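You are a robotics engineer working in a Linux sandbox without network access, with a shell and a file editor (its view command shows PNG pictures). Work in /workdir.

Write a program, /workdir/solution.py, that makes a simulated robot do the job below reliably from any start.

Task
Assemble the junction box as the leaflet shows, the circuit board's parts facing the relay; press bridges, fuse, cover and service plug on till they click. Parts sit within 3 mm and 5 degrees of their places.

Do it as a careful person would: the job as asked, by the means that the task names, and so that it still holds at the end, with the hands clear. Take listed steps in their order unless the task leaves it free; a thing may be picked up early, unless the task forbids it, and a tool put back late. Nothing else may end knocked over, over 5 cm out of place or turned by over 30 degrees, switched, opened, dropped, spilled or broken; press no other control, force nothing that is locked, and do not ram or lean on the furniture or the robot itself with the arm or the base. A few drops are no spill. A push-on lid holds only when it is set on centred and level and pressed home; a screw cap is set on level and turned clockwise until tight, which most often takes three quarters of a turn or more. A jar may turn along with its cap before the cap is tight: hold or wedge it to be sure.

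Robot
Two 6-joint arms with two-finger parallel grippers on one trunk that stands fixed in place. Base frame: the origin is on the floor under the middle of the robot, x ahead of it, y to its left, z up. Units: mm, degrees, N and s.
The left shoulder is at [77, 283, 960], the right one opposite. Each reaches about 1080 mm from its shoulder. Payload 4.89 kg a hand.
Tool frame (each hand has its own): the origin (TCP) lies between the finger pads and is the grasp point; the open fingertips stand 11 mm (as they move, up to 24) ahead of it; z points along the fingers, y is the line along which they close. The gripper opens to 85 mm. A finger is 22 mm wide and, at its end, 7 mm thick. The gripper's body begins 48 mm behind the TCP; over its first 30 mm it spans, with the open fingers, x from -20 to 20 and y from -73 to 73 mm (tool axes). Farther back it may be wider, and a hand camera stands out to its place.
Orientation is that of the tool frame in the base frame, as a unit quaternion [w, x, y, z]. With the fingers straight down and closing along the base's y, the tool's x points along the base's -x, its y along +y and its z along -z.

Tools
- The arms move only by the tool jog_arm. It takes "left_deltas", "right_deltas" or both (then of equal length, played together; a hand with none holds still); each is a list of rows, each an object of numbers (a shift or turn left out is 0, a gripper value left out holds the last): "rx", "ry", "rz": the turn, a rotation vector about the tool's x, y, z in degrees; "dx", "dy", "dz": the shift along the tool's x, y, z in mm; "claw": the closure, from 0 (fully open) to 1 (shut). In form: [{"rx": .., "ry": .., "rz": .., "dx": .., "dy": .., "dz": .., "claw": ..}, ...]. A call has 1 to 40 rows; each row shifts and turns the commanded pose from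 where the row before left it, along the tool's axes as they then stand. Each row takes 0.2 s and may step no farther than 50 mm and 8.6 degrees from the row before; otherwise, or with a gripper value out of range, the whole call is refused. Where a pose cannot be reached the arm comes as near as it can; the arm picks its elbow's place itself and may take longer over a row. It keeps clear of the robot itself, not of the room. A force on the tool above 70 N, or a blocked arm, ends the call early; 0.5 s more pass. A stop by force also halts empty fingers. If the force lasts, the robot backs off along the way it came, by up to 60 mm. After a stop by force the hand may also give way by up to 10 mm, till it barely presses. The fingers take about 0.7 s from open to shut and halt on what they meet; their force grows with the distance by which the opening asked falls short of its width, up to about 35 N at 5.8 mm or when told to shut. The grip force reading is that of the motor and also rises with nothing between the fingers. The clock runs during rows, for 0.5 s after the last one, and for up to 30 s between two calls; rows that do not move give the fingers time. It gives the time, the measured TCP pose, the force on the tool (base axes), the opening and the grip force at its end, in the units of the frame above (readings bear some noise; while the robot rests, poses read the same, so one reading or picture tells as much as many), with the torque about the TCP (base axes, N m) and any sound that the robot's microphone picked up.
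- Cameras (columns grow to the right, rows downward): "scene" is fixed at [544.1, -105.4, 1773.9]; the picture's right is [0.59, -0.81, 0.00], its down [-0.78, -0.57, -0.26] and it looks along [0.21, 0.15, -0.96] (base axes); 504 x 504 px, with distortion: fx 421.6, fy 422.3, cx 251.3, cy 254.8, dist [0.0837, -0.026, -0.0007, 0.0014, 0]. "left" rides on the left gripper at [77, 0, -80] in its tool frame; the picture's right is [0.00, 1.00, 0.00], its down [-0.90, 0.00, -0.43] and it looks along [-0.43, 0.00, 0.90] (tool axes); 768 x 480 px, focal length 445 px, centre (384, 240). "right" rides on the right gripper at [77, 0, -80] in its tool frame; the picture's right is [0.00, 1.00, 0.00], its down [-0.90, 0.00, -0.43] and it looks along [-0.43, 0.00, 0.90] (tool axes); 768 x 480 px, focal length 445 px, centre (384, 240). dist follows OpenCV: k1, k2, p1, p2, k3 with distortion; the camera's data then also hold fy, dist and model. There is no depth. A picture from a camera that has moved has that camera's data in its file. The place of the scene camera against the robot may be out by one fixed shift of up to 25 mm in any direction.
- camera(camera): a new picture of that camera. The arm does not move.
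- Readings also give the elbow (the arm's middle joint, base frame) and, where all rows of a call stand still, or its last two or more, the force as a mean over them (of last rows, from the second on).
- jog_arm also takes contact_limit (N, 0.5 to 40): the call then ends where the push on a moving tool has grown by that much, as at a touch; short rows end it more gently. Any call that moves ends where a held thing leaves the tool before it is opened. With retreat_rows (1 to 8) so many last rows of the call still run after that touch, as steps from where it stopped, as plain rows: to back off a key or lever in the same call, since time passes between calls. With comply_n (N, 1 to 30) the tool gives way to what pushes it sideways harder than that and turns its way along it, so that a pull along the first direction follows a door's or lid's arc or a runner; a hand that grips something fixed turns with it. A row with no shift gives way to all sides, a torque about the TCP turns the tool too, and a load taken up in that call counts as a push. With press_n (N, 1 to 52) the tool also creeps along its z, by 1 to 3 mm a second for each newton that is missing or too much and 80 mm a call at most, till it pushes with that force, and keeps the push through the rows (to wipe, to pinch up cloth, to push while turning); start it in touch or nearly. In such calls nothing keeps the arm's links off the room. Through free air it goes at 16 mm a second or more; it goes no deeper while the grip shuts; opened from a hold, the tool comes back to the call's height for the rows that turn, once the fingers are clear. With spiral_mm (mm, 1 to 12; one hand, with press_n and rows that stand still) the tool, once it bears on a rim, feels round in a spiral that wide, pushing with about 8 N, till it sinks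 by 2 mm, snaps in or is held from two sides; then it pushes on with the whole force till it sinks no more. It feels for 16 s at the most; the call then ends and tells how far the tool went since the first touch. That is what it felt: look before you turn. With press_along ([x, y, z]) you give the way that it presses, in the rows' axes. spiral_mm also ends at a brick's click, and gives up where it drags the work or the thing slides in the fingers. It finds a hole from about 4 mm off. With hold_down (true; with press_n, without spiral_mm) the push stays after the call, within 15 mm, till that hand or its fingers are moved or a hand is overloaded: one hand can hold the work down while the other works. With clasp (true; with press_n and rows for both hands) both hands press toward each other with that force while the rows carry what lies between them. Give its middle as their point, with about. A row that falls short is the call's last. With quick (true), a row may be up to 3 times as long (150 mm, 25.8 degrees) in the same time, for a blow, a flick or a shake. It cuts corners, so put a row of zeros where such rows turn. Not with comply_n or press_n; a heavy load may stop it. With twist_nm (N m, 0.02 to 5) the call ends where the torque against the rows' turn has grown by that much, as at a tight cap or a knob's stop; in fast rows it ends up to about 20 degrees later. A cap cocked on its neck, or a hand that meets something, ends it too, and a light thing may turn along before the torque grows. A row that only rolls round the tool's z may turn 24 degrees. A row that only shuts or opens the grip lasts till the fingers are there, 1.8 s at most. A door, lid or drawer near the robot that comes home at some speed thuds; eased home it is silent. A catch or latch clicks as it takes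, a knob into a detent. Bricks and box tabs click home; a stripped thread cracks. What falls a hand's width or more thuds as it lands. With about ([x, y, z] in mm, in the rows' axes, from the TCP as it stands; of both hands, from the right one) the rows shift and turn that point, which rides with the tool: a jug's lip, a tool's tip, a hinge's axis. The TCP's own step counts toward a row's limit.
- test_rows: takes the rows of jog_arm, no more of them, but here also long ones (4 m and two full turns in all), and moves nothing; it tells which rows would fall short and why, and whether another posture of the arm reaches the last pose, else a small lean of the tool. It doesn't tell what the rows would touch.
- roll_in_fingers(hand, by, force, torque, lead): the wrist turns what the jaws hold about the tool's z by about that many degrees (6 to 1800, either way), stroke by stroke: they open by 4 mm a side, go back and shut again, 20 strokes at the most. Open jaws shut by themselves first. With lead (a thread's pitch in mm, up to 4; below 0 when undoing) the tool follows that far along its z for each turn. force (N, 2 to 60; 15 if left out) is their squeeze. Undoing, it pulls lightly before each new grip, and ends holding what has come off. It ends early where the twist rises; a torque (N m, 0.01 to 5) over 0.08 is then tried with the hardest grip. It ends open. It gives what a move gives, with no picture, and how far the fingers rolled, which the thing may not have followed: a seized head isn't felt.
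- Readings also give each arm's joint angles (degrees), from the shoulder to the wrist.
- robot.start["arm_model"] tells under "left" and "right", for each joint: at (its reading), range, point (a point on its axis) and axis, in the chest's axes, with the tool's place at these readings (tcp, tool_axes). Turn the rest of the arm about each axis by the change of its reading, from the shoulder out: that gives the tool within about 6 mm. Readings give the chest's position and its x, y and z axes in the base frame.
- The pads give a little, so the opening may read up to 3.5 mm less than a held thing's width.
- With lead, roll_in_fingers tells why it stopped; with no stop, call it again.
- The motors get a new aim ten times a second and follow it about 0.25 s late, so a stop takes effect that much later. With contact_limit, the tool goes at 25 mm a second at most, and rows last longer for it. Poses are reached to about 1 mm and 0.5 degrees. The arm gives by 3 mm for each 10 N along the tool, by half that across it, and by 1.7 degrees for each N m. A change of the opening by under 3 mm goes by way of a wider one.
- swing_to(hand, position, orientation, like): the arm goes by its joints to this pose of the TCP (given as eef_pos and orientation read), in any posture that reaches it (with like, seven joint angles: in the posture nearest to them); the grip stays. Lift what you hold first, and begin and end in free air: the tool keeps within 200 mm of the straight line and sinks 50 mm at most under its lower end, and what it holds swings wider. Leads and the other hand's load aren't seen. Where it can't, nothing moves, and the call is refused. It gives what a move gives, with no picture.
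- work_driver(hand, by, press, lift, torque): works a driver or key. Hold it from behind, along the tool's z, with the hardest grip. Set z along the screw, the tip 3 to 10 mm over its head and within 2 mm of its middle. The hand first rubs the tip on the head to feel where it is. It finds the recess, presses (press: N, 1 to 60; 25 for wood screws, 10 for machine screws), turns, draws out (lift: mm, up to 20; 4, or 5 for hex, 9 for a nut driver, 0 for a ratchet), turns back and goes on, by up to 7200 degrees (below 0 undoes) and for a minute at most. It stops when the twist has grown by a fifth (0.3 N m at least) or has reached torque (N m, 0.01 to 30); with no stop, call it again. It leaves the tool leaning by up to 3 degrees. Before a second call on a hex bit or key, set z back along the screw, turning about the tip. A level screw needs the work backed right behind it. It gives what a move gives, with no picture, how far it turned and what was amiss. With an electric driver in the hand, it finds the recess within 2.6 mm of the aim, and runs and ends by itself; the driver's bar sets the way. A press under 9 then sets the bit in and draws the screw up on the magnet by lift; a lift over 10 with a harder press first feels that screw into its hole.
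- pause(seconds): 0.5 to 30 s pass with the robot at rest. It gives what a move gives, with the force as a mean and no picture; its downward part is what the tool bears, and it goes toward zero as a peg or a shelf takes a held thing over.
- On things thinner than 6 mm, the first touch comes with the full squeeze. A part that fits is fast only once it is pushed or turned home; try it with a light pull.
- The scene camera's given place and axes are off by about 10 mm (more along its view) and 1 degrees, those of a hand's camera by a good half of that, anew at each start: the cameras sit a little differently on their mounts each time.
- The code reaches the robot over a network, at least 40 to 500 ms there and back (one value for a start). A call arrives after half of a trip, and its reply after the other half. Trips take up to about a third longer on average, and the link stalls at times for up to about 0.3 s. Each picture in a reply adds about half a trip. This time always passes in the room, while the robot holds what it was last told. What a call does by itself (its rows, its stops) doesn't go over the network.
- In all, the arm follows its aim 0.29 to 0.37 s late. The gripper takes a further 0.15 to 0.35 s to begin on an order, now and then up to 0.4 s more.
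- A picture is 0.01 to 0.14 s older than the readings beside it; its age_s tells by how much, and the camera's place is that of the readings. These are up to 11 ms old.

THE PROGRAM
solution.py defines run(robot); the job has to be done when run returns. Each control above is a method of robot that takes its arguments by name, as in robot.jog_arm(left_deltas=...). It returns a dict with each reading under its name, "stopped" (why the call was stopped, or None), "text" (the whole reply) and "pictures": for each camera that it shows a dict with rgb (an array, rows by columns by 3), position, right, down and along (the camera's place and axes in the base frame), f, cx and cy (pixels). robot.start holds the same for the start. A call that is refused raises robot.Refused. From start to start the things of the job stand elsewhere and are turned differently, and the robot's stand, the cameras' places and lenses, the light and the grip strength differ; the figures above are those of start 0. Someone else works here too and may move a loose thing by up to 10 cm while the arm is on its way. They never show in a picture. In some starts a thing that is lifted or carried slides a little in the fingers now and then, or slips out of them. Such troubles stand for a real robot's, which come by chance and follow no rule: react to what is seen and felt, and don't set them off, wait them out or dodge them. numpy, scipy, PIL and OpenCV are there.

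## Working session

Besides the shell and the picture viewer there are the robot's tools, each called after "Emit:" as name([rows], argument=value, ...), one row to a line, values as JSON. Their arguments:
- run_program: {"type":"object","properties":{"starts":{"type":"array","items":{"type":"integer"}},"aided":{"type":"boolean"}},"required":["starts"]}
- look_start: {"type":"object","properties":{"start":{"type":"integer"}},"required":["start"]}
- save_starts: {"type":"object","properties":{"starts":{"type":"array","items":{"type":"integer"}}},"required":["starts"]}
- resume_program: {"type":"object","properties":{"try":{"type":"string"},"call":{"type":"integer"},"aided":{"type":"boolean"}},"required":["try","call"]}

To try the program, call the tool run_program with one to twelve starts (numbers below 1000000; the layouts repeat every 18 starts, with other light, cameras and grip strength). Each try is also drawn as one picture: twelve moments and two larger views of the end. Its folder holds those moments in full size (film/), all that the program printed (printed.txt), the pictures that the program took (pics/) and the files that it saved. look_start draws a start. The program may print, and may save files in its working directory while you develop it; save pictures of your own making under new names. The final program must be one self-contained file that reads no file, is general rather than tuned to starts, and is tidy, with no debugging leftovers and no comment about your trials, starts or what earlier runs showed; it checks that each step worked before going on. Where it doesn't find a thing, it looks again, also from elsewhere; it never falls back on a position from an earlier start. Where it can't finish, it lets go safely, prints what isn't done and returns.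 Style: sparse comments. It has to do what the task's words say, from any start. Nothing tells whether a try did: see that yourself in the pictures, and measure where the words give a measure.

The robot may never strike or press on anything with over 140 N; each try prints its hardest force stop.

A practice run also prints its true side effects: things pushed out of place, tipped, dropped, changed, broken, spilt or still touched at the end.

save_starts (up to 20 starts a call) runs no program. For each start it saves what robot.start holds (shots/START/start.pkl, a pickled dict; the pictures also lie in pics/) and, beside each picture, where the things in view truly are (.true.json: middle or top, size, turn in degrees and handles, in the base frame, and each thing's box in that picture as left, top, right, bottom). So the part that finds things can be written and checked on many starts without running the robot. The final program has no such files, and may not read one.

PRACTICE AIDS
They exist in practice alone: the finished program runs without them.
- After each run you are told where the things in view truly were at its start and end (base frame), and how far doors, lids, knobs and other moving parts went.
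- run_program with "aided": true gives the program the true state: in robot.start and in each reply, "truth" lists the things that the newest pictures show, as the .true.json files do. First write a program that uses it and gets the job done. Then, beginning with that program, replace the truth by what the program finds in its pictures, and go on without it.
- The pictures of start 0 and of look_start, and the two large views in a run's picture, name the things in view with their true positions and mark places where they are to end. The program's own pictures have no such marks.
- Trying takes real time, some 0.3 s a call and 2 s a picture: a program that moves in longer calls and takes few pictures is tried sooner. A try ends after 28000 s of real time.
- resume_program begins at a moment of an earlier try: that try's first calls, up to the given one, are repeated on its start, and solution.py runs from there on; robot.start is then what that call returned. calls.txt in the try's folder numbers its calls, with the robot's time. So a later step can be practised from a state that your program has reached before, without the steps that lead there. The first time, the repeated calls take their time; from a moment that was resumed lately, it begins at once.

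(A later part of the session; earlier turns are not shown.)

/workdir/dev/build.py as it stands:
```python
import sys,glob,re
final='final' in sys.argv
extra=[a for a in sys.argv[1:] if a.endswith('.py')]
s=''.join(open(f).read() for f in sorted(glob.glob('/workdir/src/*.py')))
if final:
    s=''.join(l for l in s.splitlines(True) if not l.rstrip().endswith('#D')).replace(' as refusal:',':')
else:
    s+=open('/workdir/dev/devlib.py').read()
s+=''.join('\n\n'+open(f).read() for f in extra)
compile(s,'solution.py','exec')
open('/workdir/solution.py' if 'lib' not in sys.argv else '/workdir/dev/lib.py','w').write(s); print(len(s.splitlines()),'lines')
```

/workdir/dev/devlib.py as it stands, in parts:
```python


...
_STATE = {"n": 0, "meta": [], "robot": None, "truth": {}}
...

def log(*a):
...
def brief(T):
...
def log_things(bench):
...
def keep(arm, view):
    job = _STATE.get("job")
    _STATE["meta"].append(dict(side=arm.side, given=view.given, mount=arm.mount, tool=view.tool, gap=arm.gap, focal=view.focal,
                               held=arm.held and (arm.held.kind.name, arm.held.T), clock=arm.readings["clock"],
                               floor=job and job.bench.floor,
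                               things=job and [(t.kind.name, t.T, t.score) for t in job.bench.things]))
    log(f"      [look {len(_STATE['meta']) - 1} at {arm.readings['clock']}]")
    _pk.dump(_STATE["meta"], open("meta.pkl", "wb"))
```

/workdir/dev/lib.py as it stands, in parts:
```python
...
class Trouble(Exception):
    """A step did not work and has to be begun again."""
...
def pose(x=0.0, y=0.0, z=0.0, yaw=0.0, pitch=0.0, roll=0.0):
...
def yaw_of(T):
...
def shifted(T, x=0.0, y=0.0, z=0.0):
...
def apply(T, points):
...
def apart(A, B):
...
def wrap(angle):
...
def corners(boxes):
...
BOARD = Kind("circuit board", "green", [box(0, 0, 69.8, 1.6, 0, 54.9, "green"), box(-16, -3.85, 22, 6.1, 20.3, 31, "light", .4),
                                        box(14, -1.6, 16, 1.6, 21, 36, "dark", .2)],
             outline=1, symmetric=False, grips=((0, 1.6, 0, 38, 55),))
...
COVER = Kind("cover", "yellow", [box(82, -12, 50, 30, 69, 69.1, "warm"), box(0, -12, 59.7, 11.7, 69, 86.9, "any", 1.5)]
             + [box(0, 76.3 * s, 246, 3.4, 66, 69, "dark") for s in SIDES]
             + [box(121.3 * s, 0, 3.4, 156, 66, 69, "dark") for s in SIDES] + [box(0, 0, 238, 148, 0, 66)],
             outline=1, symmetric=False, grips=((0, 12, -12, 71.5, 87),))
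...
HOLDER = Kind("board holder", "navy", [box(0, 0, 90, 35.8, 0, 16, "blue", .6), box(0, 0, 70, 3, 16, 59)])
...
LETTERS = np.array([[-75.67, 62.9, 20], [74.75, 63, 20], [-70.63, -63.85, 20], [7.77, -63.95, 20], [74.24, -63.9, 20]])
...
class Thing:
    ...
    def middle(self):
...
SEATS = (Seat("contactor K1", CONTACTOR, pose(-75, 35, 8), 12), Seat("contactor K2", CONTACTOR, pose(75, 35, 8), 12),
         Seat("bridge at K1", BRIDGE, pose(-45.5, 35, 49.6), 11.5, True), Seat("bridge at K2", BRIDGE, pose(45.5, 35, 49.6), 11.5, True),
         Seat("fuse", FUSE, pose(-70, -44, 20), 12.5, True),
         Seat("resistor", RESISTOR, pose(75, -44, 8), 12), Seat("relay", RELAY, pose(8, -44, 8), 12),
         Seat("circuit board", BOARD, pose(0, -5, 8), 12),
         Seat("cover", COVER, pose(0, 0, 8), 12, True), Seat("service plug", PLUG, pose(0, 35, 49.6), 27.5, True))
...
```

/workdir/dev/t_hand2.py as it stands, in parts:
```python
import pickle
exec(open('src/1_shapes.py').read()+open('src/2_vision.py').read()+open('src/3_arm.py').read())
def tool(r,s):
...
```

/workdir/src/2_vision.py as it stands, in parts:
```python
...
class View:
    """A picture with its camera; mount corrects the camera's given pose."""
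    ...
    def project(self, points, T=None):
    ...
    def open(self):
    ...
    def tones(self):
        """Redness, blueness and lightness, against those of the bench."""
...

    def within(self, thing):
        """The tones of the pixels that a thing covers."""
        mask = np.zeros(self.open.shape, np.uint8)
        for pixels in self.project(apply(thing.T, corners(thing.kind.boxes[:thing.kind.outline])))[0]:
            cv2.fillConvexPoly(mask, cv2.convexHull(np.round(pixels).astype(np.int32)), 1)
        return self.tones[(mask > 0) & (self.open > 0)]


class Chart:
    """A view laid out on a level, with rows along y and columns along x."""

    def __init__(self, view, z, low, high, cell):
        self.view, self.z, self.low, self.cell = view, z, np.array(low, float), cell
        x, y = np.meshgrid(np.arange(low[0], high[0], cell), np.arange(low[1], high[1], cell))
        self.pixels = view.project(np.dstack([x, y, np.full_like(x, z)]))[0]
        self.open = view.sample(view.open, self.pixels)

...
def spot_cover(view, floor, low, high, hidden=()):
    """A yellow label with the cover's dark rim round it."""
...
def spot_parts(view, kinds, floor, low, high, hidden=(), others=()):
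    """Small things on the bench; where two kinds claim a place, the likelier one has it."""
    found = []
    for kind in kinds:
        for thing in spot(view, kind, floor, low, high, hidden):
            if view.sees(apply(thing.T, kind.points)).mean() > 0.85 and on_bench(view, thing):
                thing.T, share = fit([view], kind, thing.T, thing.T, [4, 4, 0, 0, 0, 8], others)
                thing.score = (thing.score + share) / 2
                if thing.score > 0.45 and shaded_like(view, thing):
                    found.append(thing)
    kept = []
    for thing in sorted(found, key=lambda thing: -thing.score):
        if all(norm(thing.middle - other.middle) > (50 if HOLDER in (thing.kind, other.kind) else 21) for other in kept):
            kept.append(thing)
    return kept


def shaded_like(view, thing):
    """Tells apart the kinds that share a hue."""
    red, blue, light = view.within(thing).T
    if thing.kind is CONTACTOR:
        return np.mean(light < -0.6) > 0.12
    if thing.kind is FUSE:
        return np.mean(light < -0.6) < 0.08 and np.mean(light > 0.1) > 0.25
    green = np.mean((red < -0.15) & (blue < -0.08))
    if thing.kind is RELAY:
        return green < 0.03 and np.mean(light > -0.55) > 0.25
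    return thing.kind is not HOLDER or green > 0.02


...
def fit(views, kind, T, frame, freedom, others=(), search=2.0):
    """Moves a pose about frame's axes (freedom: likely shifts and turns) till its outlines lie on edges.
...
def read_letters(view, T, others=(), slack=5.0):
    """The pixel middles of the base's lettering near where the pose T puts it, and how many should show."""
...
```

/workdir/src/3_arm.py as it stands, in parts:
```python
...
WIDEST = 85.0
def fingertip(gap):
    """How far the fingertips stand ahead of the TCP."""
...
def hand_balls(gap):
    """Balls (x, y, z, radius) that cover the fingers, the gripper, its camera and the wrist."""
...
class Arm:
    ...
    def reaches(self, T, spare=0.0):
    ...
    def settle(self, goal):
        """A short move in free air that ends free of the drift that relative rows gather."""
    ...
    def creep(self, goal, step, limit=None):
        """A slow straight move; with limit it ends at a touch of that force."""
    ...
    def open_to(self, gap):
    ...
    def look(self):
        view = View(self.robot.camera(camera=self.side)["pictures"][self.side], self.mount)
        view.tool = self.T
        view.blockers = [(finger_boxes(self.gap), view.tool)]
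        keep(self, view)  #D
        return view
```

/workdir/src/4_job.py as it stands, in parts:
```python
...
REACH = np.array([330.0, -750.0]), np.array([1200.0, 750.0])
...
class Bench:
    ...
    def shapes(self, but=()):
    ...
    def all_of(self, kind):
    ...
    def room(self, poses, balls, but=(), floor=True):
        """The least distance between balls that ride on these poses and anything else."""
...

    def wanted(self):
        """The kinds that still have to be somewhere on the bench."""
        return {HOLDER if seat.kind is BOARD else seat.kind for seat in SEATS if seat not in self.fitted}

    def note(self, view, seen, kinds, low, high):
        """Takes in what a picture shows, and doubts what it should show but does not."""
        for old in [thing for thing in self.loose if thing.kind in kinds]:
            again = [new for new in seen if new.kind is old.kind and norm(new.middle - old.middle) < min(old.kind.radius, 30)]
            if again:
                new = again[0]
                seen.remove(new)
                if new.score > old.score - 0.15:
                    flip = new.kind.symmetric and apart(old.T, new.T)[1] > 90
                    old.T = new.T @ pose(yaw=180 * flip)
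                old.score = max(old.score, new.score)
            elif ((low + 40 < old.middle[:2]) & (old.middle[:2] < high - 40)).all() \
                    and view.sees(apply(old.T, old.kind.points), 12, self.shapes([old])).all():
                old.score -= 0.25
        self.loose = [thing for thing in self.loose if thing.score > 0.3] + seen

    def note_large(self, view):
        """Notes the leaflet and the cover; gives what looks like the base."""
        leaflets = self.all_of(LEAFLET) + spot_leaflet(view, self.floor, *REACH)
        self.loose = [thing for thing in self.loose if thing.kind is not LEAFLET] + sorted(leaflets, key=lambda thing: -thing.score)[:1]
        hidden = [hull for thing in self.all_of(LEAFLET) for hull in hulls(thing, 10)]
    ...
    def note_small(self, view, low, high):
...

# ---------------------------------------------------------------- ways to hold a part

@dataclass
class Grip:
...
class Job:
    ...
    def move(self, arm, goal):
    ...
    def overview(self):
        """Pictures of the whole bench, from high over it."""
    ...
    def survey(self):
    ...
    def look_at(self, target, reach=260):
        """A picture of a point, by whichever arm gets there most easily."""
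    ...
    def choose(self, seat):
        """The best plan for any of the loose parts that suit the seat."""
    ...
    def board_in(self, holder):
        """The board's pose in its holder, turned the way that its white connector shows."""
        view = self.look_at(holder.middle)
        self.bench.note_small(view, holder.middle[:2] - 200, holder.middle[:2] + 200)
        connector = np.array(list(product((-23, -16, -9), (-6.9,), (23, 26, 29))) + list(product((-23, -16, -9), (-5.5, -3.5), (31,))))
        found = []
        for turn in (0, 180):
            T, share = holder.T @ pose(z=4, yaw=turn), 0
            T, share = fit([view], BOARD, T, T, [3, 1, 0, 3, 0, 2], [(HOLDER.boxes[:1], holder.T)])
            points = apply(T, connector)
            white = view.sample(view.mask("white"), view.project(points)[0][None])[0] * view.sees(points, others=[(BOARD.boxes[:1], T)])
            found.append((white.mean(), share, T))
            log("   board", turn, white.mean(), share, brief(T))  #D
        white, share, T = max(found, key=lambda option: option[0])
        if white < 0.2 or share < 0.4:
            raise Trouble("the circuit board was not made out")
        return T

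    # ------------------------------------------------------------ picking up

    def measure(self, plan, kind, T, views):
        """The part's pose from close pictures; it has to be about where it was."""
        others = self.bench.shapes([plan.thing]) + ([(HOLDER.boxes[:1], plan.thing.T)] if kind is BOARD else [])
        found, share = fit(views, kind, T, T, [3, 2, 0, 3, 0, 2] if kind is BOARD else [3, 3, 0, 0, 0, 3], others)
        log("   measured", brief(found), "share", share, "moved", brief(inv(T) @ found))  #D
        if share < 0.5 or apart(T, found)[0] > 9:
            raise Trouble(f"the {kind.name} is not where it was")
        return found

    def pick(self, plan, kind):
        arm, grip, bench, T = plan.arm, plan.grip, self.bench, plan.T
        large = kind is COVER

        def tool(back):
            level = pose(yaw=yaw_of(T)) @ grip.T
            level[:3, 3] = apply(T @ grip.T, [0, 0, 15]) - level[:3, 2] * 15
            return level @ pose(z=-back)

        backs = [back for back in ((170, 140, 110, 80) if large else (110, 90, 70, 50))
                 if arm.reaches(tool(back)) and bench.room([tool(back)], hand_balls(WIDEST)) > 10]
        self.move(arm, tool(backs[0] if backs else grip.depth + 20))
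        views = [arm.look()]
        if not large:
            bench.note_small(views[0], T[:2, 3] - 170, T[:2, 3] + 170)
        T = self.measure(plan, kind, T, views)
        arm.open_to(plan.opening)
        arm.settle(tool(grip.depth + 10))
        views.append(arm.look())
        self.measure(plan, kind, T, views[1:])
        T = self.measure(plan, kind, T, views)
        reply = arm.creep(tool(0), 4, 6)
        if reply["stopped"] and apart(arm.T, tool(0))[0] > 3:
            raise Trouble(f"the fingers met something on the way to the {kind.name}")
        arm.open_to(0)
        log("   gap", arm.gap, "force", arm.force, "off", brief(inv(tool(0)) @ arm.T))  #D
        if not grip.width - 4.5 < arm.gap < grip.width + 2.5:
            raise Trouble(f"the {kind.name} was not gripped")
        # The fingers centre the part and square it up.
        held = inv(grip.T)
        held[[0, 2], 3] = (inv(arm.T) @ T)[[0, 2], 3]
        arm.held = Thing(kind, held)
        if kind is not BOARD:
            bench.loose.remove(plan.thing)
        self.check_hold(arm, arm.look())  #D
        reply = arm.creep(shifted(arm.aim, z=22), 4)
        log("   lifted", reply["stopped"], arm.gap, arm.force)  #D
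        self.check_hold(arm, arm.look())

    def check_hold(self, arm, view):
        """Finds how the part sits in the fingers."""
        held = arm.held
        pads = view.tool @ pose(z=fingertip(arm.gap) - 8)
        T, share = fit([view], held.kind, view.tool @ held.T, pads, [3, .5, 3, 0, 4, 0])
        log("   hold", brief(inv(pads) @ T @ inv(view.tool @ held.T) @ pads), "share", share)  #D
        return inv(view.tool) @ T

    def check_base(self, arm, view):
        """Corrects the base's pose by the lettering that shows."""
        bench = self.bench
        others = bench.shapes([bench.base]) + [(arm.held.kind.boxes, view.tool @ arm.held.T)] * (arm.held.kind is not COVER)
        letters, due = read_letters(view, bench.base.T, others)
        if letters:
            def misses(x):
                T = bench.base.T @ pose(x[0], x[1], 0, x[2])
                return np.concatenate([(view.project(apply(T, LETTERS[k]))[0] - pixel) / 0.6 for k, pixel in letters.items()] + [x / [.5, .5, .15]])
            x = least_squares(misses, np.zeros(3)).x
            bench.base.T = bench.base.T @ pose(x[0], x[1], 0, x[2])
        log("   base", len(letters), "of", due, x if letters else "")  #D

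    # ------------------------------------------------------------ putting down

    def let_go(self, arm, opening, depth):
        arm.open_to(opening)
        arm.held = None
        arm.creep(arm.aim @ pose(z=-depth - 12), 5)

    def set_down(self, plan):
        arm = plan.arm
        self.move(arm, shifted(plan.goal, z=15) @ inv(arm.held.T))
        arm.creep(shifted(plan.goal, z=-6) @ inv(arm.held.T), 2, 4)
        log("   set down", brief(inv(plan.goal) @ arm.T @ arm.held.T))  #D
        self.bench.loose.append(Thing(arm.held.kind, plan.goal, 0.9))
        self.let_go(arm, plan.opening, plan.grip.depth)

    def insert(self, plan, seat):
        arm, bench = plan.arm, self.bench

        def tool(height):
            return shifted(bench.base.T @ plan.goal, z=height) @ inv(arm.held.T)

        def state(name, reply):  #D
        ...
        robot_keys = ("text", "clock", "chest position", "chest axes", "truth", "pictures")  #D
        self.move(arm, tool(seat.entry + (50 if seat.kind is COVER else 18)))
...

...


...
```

```bash
cd /workdir; python3 - <<'E'
s=open('src/2_vision.py').read()
a=s.index("    def within(self, thing):"); b=s.index("class Chart:")
s=s[:a]+'''    def covered(self, thing):
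        """The pixels that a thing covers."""
        mask = np.zeros(self.open.shape, np.uint8)
        for pixels in self.project(apply(thing.T, corners(thing.kind.boxes[:thing.kind.outline])))[0]:
            cv2.fillConvexPoly(mask, cv2.convexHull(np.round(pixels).astype(np.int32)), 1)
        return (mask > 0) & (self.open > 0)


'''+s[b:]
s=s.replace("view.within(thing).T","view.tones[view.covered(thing)].T")
s=s.replace('''    kept = []
    for thing in sorted(found, key=lambda thing: -thing.score):
        if all(norm(thing.middle - other.middle) > (50 if HOLDER in (thing.kind, other.kind) else 21) for other in kept):
            kept.append(thing)
''','''    kept, taken = [], np.zeros(view.open.shape, bool)
    for thing in sorted(found, key=lambda thing: -thing.score):
        covered = view.covered(thing)
        if taken[covered].mean() < 0.25:
            kept.append(thing)
            taken |= covered
''')
s=s.replace("[4, 4, 0, 0, 0, 8], others)","[3, 3, 0, 0, 0, 4], others)")
open('src/2_vision.py','w').write(s)

s=open('src/4_job.py').read()
s=s.replace('''    def wanted(self):
        """The kinds that still have to be somewhere on the bench."""
        return {HOLDER if seat.kind is BOARD else seat.kind for seat in SEATS if seat not in self.fitted}
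''','''    def wanted(self):
        """The kinds that still have to be somewhere on the bench, once for each part."""
        return [HOLDER if seat.kind is BOARD else seat.kind for seat in SEATS if seat not in self.fitted]
''')
s=s.replace('''        self.loose = [thing for thing in self.loose if thing.score > 0.3] + seen
''','''        self.loose = [thing for thing in self.loose if thing.score > 0.3] + seen
        for kind in kinds:
            for thing in self.all_of(kind)[self.wanted().count(kind):]:
                if thing.score < 0.7:
                    self.loose.remove(thing)
''')
a=s.index("    # ------------------------------------------------------------ picking up")
s=s[:a]+'''    # ------------------------------------------------------------ picking up

    def measure(self, plan, kind, T, views):
        """The part's pose from close pictures; it has to be about where it was."""
        others = self.bench.shapes([plan.thing]) + ([(HOLDER.boxes[:1], plan.thing.T)] if kind is BOARD else [])
        found, share = fit(views, kind, T, T, [3, 1.5, 0, 3, 0, 2] if kind is BOARD else [3, 3, 0, 0, 0, 2], others)
        log("   measured", brief(found), "share", share, "moved", brief(inv(T) @ found))  #D
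        if share < 0.55:
            plan.thing.score = min(plan.thing.score, 0.6)
            raise Trouble(f"the {kind.name} is not where it was")
        return found

    def pick(self, plan, kind):
        arm, grip, bench, T = plan.arm, plan.grip, self.bench, plan.T

        def tool(back):
            level = pose(yaw=yaw_of(T)) @ grip.T
            level[:3, 3] = apply(T @ grip.T, [0, 0, 15]) - level[:3, 2] * 15
            return level @ pose(z=-back)

        backs = [back for back in ((170, 140, 110, 80) if kind is COVER else (110, 90, 70, 50))
                 if arm.reaches(tool(back)) and bench.room([tool(back)], hand_balls(WIDEST)) > 10]
        self.move(arm, tool(backs[0] if backs else grip.depth + 20))
        views = [arm.look()]
        bench.note_near(views[0], T[:2, 3])
        T = self.measure(plan, kind, T, views)
        arm.open_to(plan.opening)
        arm.settle(tool(grip.depth + 10))
        views.append(arm.look())
        T = self.measure(plan, kind, self.measure(plan, kind, T, views[1:]), views)
        if apart(arm.aim, tool(grip.depth + 10))[0] > 1:
            arm.settle(tool(grip.depth + 8))
        reply = arm.creep(tool(0), 4, 6)
        if reply["stopped"] and apart(arm.T, tool(0))[0] > 3:
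            raise Trouble(f"the fingers met something on the way to the {kind.name}")
        arm.open_to(0)
        log("   gap", arm.gap, "force", arm.force, "off", brief(inv(tool(0)) @ arm.T))  #D
        if not grip.width - 4 < arm.gap < grip.width + 2.5:
            raise Trouble(f"the {kind.name} was not gripped")
        # The fingers centre the part and square it up.
        held = inv(grip.T)
        held[[0, 2], 3] = (inv(arm.T) @ T)[[0, 2], 3]
        arm.held = Thing(kind, held)
        arm.first_seen = held
        arm.first_seen = self.seen_in_hand(arm, arm.look())
        if kind is not BOARD and plan.thing in bench.loose:
            bench.loose.remove(plan.thing)
        reply = arm.creep(shifted(arm.aim, z=22), 4)
        log("   lifted", reply["stopped"], arm.gap, arm.force)  #D
        if reply["stopped"]:
            raise Trouble(f"the {kind.name} was not lifted")
        self.seen_in_hand(arm, arm.look())

    def seen_in_hand(self, arm, view):
        """How the part seems to sit in the fingers."""
        pads = pose(z=fingertip(arm.gap) - 8)
        T, share = fit([view], arm.held.kind, view.tool @ arm.first_seen, view.tool @ pads, [3, .4, 3, 0, 3, 0])
        seen = inv(view.tool) @ T
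        log("   hold", brief(inv(pads) @ seen @ inv(arm.first_seen) @ pads), "share", share, "gap", arm.gap, truth_held(arm))  #D
        return seen

    def check_base(self, arm, view):
        """Corrects the base's pose by the lettering that shows."""
        bench = self.bench
        others = bench.shapes([bench.base])
        if arm.held and arm.held.kind is not COVER:
            others.append((arm.held.kind.boxes, view.tool @ arm.held.T))
        letters, due = read_letters(view, bench.base.T, others)
        if letters:
            def misses(x):
                T = bench.base.T @ pose(x[0], x[1], 0, x[2])
                return np.concatenate([(view.project(apply(T, LETTERS[k]))[0] - pixel) / 0.6 for k, pixel in letters.items()] + [x / [.5, .5, .15]])
            x = least_squares(misses, np.zeros(3)).x
            bench.base.T = bench.base.T @ pose(x[0], x[1], 0, x[2])
        log("   base", len(letters), "of", due, x if letters else "")  #D

    # ------------------------------------------------------------ putting down

    def let_go(self, arm, opening, depth):
        arm.open_to(opening)
        arm.held = None
        arm.creep(arm.aim @ pose(z=-depth - 12), 5)

    def set_down(self, plan, goal):
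        arm = plan.arm
        self.move(arm, shifted(goal, z=15) @ inv(arm.held.T))
        arm.creep(shifted(goal, z=-6) @ inv(arm.held.T), 2, 4)
        log("   set down", brief(inv(goal) @ arm.T @ arm.held.T))  #D
        if arm.held.kind is not BOARD:
            self.bench.loose.append(Thing(arm.held.kind, goal, 0.9))
        self.let_go(arm, plan.opening, plan.grip.depth)

    def insert(self, plan, seat):
        arm, bench = plan.arm, self.bench

        def tool(height, aside=0.0):
            return shifted(bench.base.T @ plan.goal @ pose(x=aside), z=height) @ inv(arm.held.T)

        def height():
            return (inv(bench.base.T @ plan.goal) @ arm.T @ arm.held.T)[2, 3]

        def state(name, reply):  #D
            log("  ", name, brief(inv(bench.base.T @ plan.goal) @ arm.T @ arm.held.T), arm.force, arm.gap, (reply["stopped"] or "")[15:75], reply.get("heard"))  #D
        self.move(arm, tool(seat.entry + (50 if seat.kind is COVER else 18)))
        view = arm.look()
        self.seen_in_hand(arm, view)
        self.check_base(arm, view)
        for aside in (0, 2, -2, 4, -4):
            arm.settle(tool(seat.entry + 6, aside))
            reply = arm.creep(tool(-3, aside), 1.5, 10)
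            state("down", reply)  #D
            if height() < seat.entry - 3:
                break
            arm.creep(tool(seat.entry + 6, aside), 3)
        else:
            raise Trouble(f"the {seat.name} does not go in")
        if seat.clicks:
            for limit in (20, 30, 40):
                if reply.get("heard"):
                    break
                reply = arm.creep(tool(-16, aside), 1.5, limit)
                state(f"press {limit}", reply)  #D
        self.seen_in_hand(arm, arm.look())
        bench.fitted[seat] = plan.goal
        self.let_go(arm, plan.grip.width + 12, plan.grip.depth)
        self.move(arm, arm.aim @ pose(z=-70))
        arm.open_to(WIDEST)
        view = arm.look()
        self.check_base(arm, view)
        S = bench.base.T @ plan.goal
        T, share = fit([view], seat.kind, S, S, [2, 2, 2, 0, 0, 2], [shape for shape in bench.shapes() if shape[0] is not seat.kind.boxes])
        log("   seated", brief(inv(S) @ T), share)  #D

    def install(self, seat):
        for attempt in range(5):
            plan = None
            try:
                while seat not in self.bench.fitted:
                    plan = self.choose(seat)
                    log(seat.name, plan.arm.side, "grip", plan.grip.cost, "direct" if plan.direct else "staged", brief(plan.T))  #D
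                    self.pick(plan, seat.kind)
                    if plan.direct:
                        self.insert(plan, seat)
                    else:
                        self.set_down(plan, plan.goal)
                return
            except Trouble as trouble:
                print("TROUBLE", seat.name, trouble)
                arm = plan and plan.arm
                if arm:
                    log("   at", brief(arm.T), arm.gap, arm.force)  #D
                    arm.look()
                    if arm.held and arm.gap > plan.grip.width - 1.2:
                        self.set_down(plan, plan.T)
                    lost, arm.held = arm.held, None
                    arm.open_to(max(arm.gap, plan.opening))
                    arm.creep(arm.aim @ pose(z=-40), 6)
                    if lost:
                        self.look_at(arm.T[:3, 3] * [1, 1, 0] + [0, 0, self.bench.floor])
                        log("   lost", [t for t in _STATE["truth"] if seat.kind.name in t["name"]])  #D
                if attempt or not plan or lost:
                    for _, view in self.overview():
                        self.bench.note_large(view)
                        self.bench.note_small(view, *REACH)
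                    log_things(self.bench)  #D
        raise Trouble(seat.name)


def run(robot):
    job = Job(robot)
    try:
        job.survey()
        for seat in SEATS:
            job.install(seat)
    except Trouble as trouble:
        print("GAVE UP", trouble)
    for arm in job.arms:
        job.move(arm, arm.rest)
'''
s=s.replace('''

# ---------------------------------------------------------------- ways to hold a part''','''
    def note_near(self, view, at):
        if COVER in self.wanted():
            self.note(view, spot_cover(view, self.floor, at - 320, at + 320), [COVER], at - 320, at + 320)
        self.note_small(view, at - 190, at + 190)


# ---------------------------------------------------------------- ways to hold a part''')
s=s.replace("self.bench.note_small(view, holder.middle[:2] - 200, holder.middle[:2] + 200)","self.bench.note_near(view, holder.middle[:2])")
s=s.replace("T, share = holder.T @ pose(z=4, yaw=turn), 0","T = holder.T @ pose(z=4, yaw=turn)")
open('src/4_job.py','w').write(s)
s=open('src/3_arm.py').read()
s=s.replace('''        view = View(self.robot.camera(camera=self.side)["pictures"][self.side], self.mount)
''','''        reply = self.robot.camera(camera=self.side)
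        _STATE["truth"] = reply.get("truth") or []  #D
        view = View(reply["pictures"][self.side], self.mount)
''')
open('src/3_arm.py','w').write(s)
E
cat >> dev/devlib.py <<'E'


def truth_held(arm):
    tr = _STATE["truth"]
    tr = tr["things"] if isinstance(tr, dict) else tr
    c = [t for t in tr if arm.held.kind.name in t["name"] and "holder" not in t["name"]]
    if not c:
        return ""
    T = arm.T @ arm.held.T
    m = apply(T, arm.held.kind.middle)
    t = min(c, key=lambda t: norm(m - t["centre"]))
    return f"TRUE {(arm.T[:3, :3].T @ (t['centre'] - m)).round(1)} tilt {t['tilt']} yaw {wrap(2 * (t['yaw'] - yaw_of(T))) / 2:.0f}"
E
sed -i 's/things=job and/truth=_STATE["truth"], things=job and/' dev/devlib.py
python3 dev/build.py
```

```text
1309 lines
```

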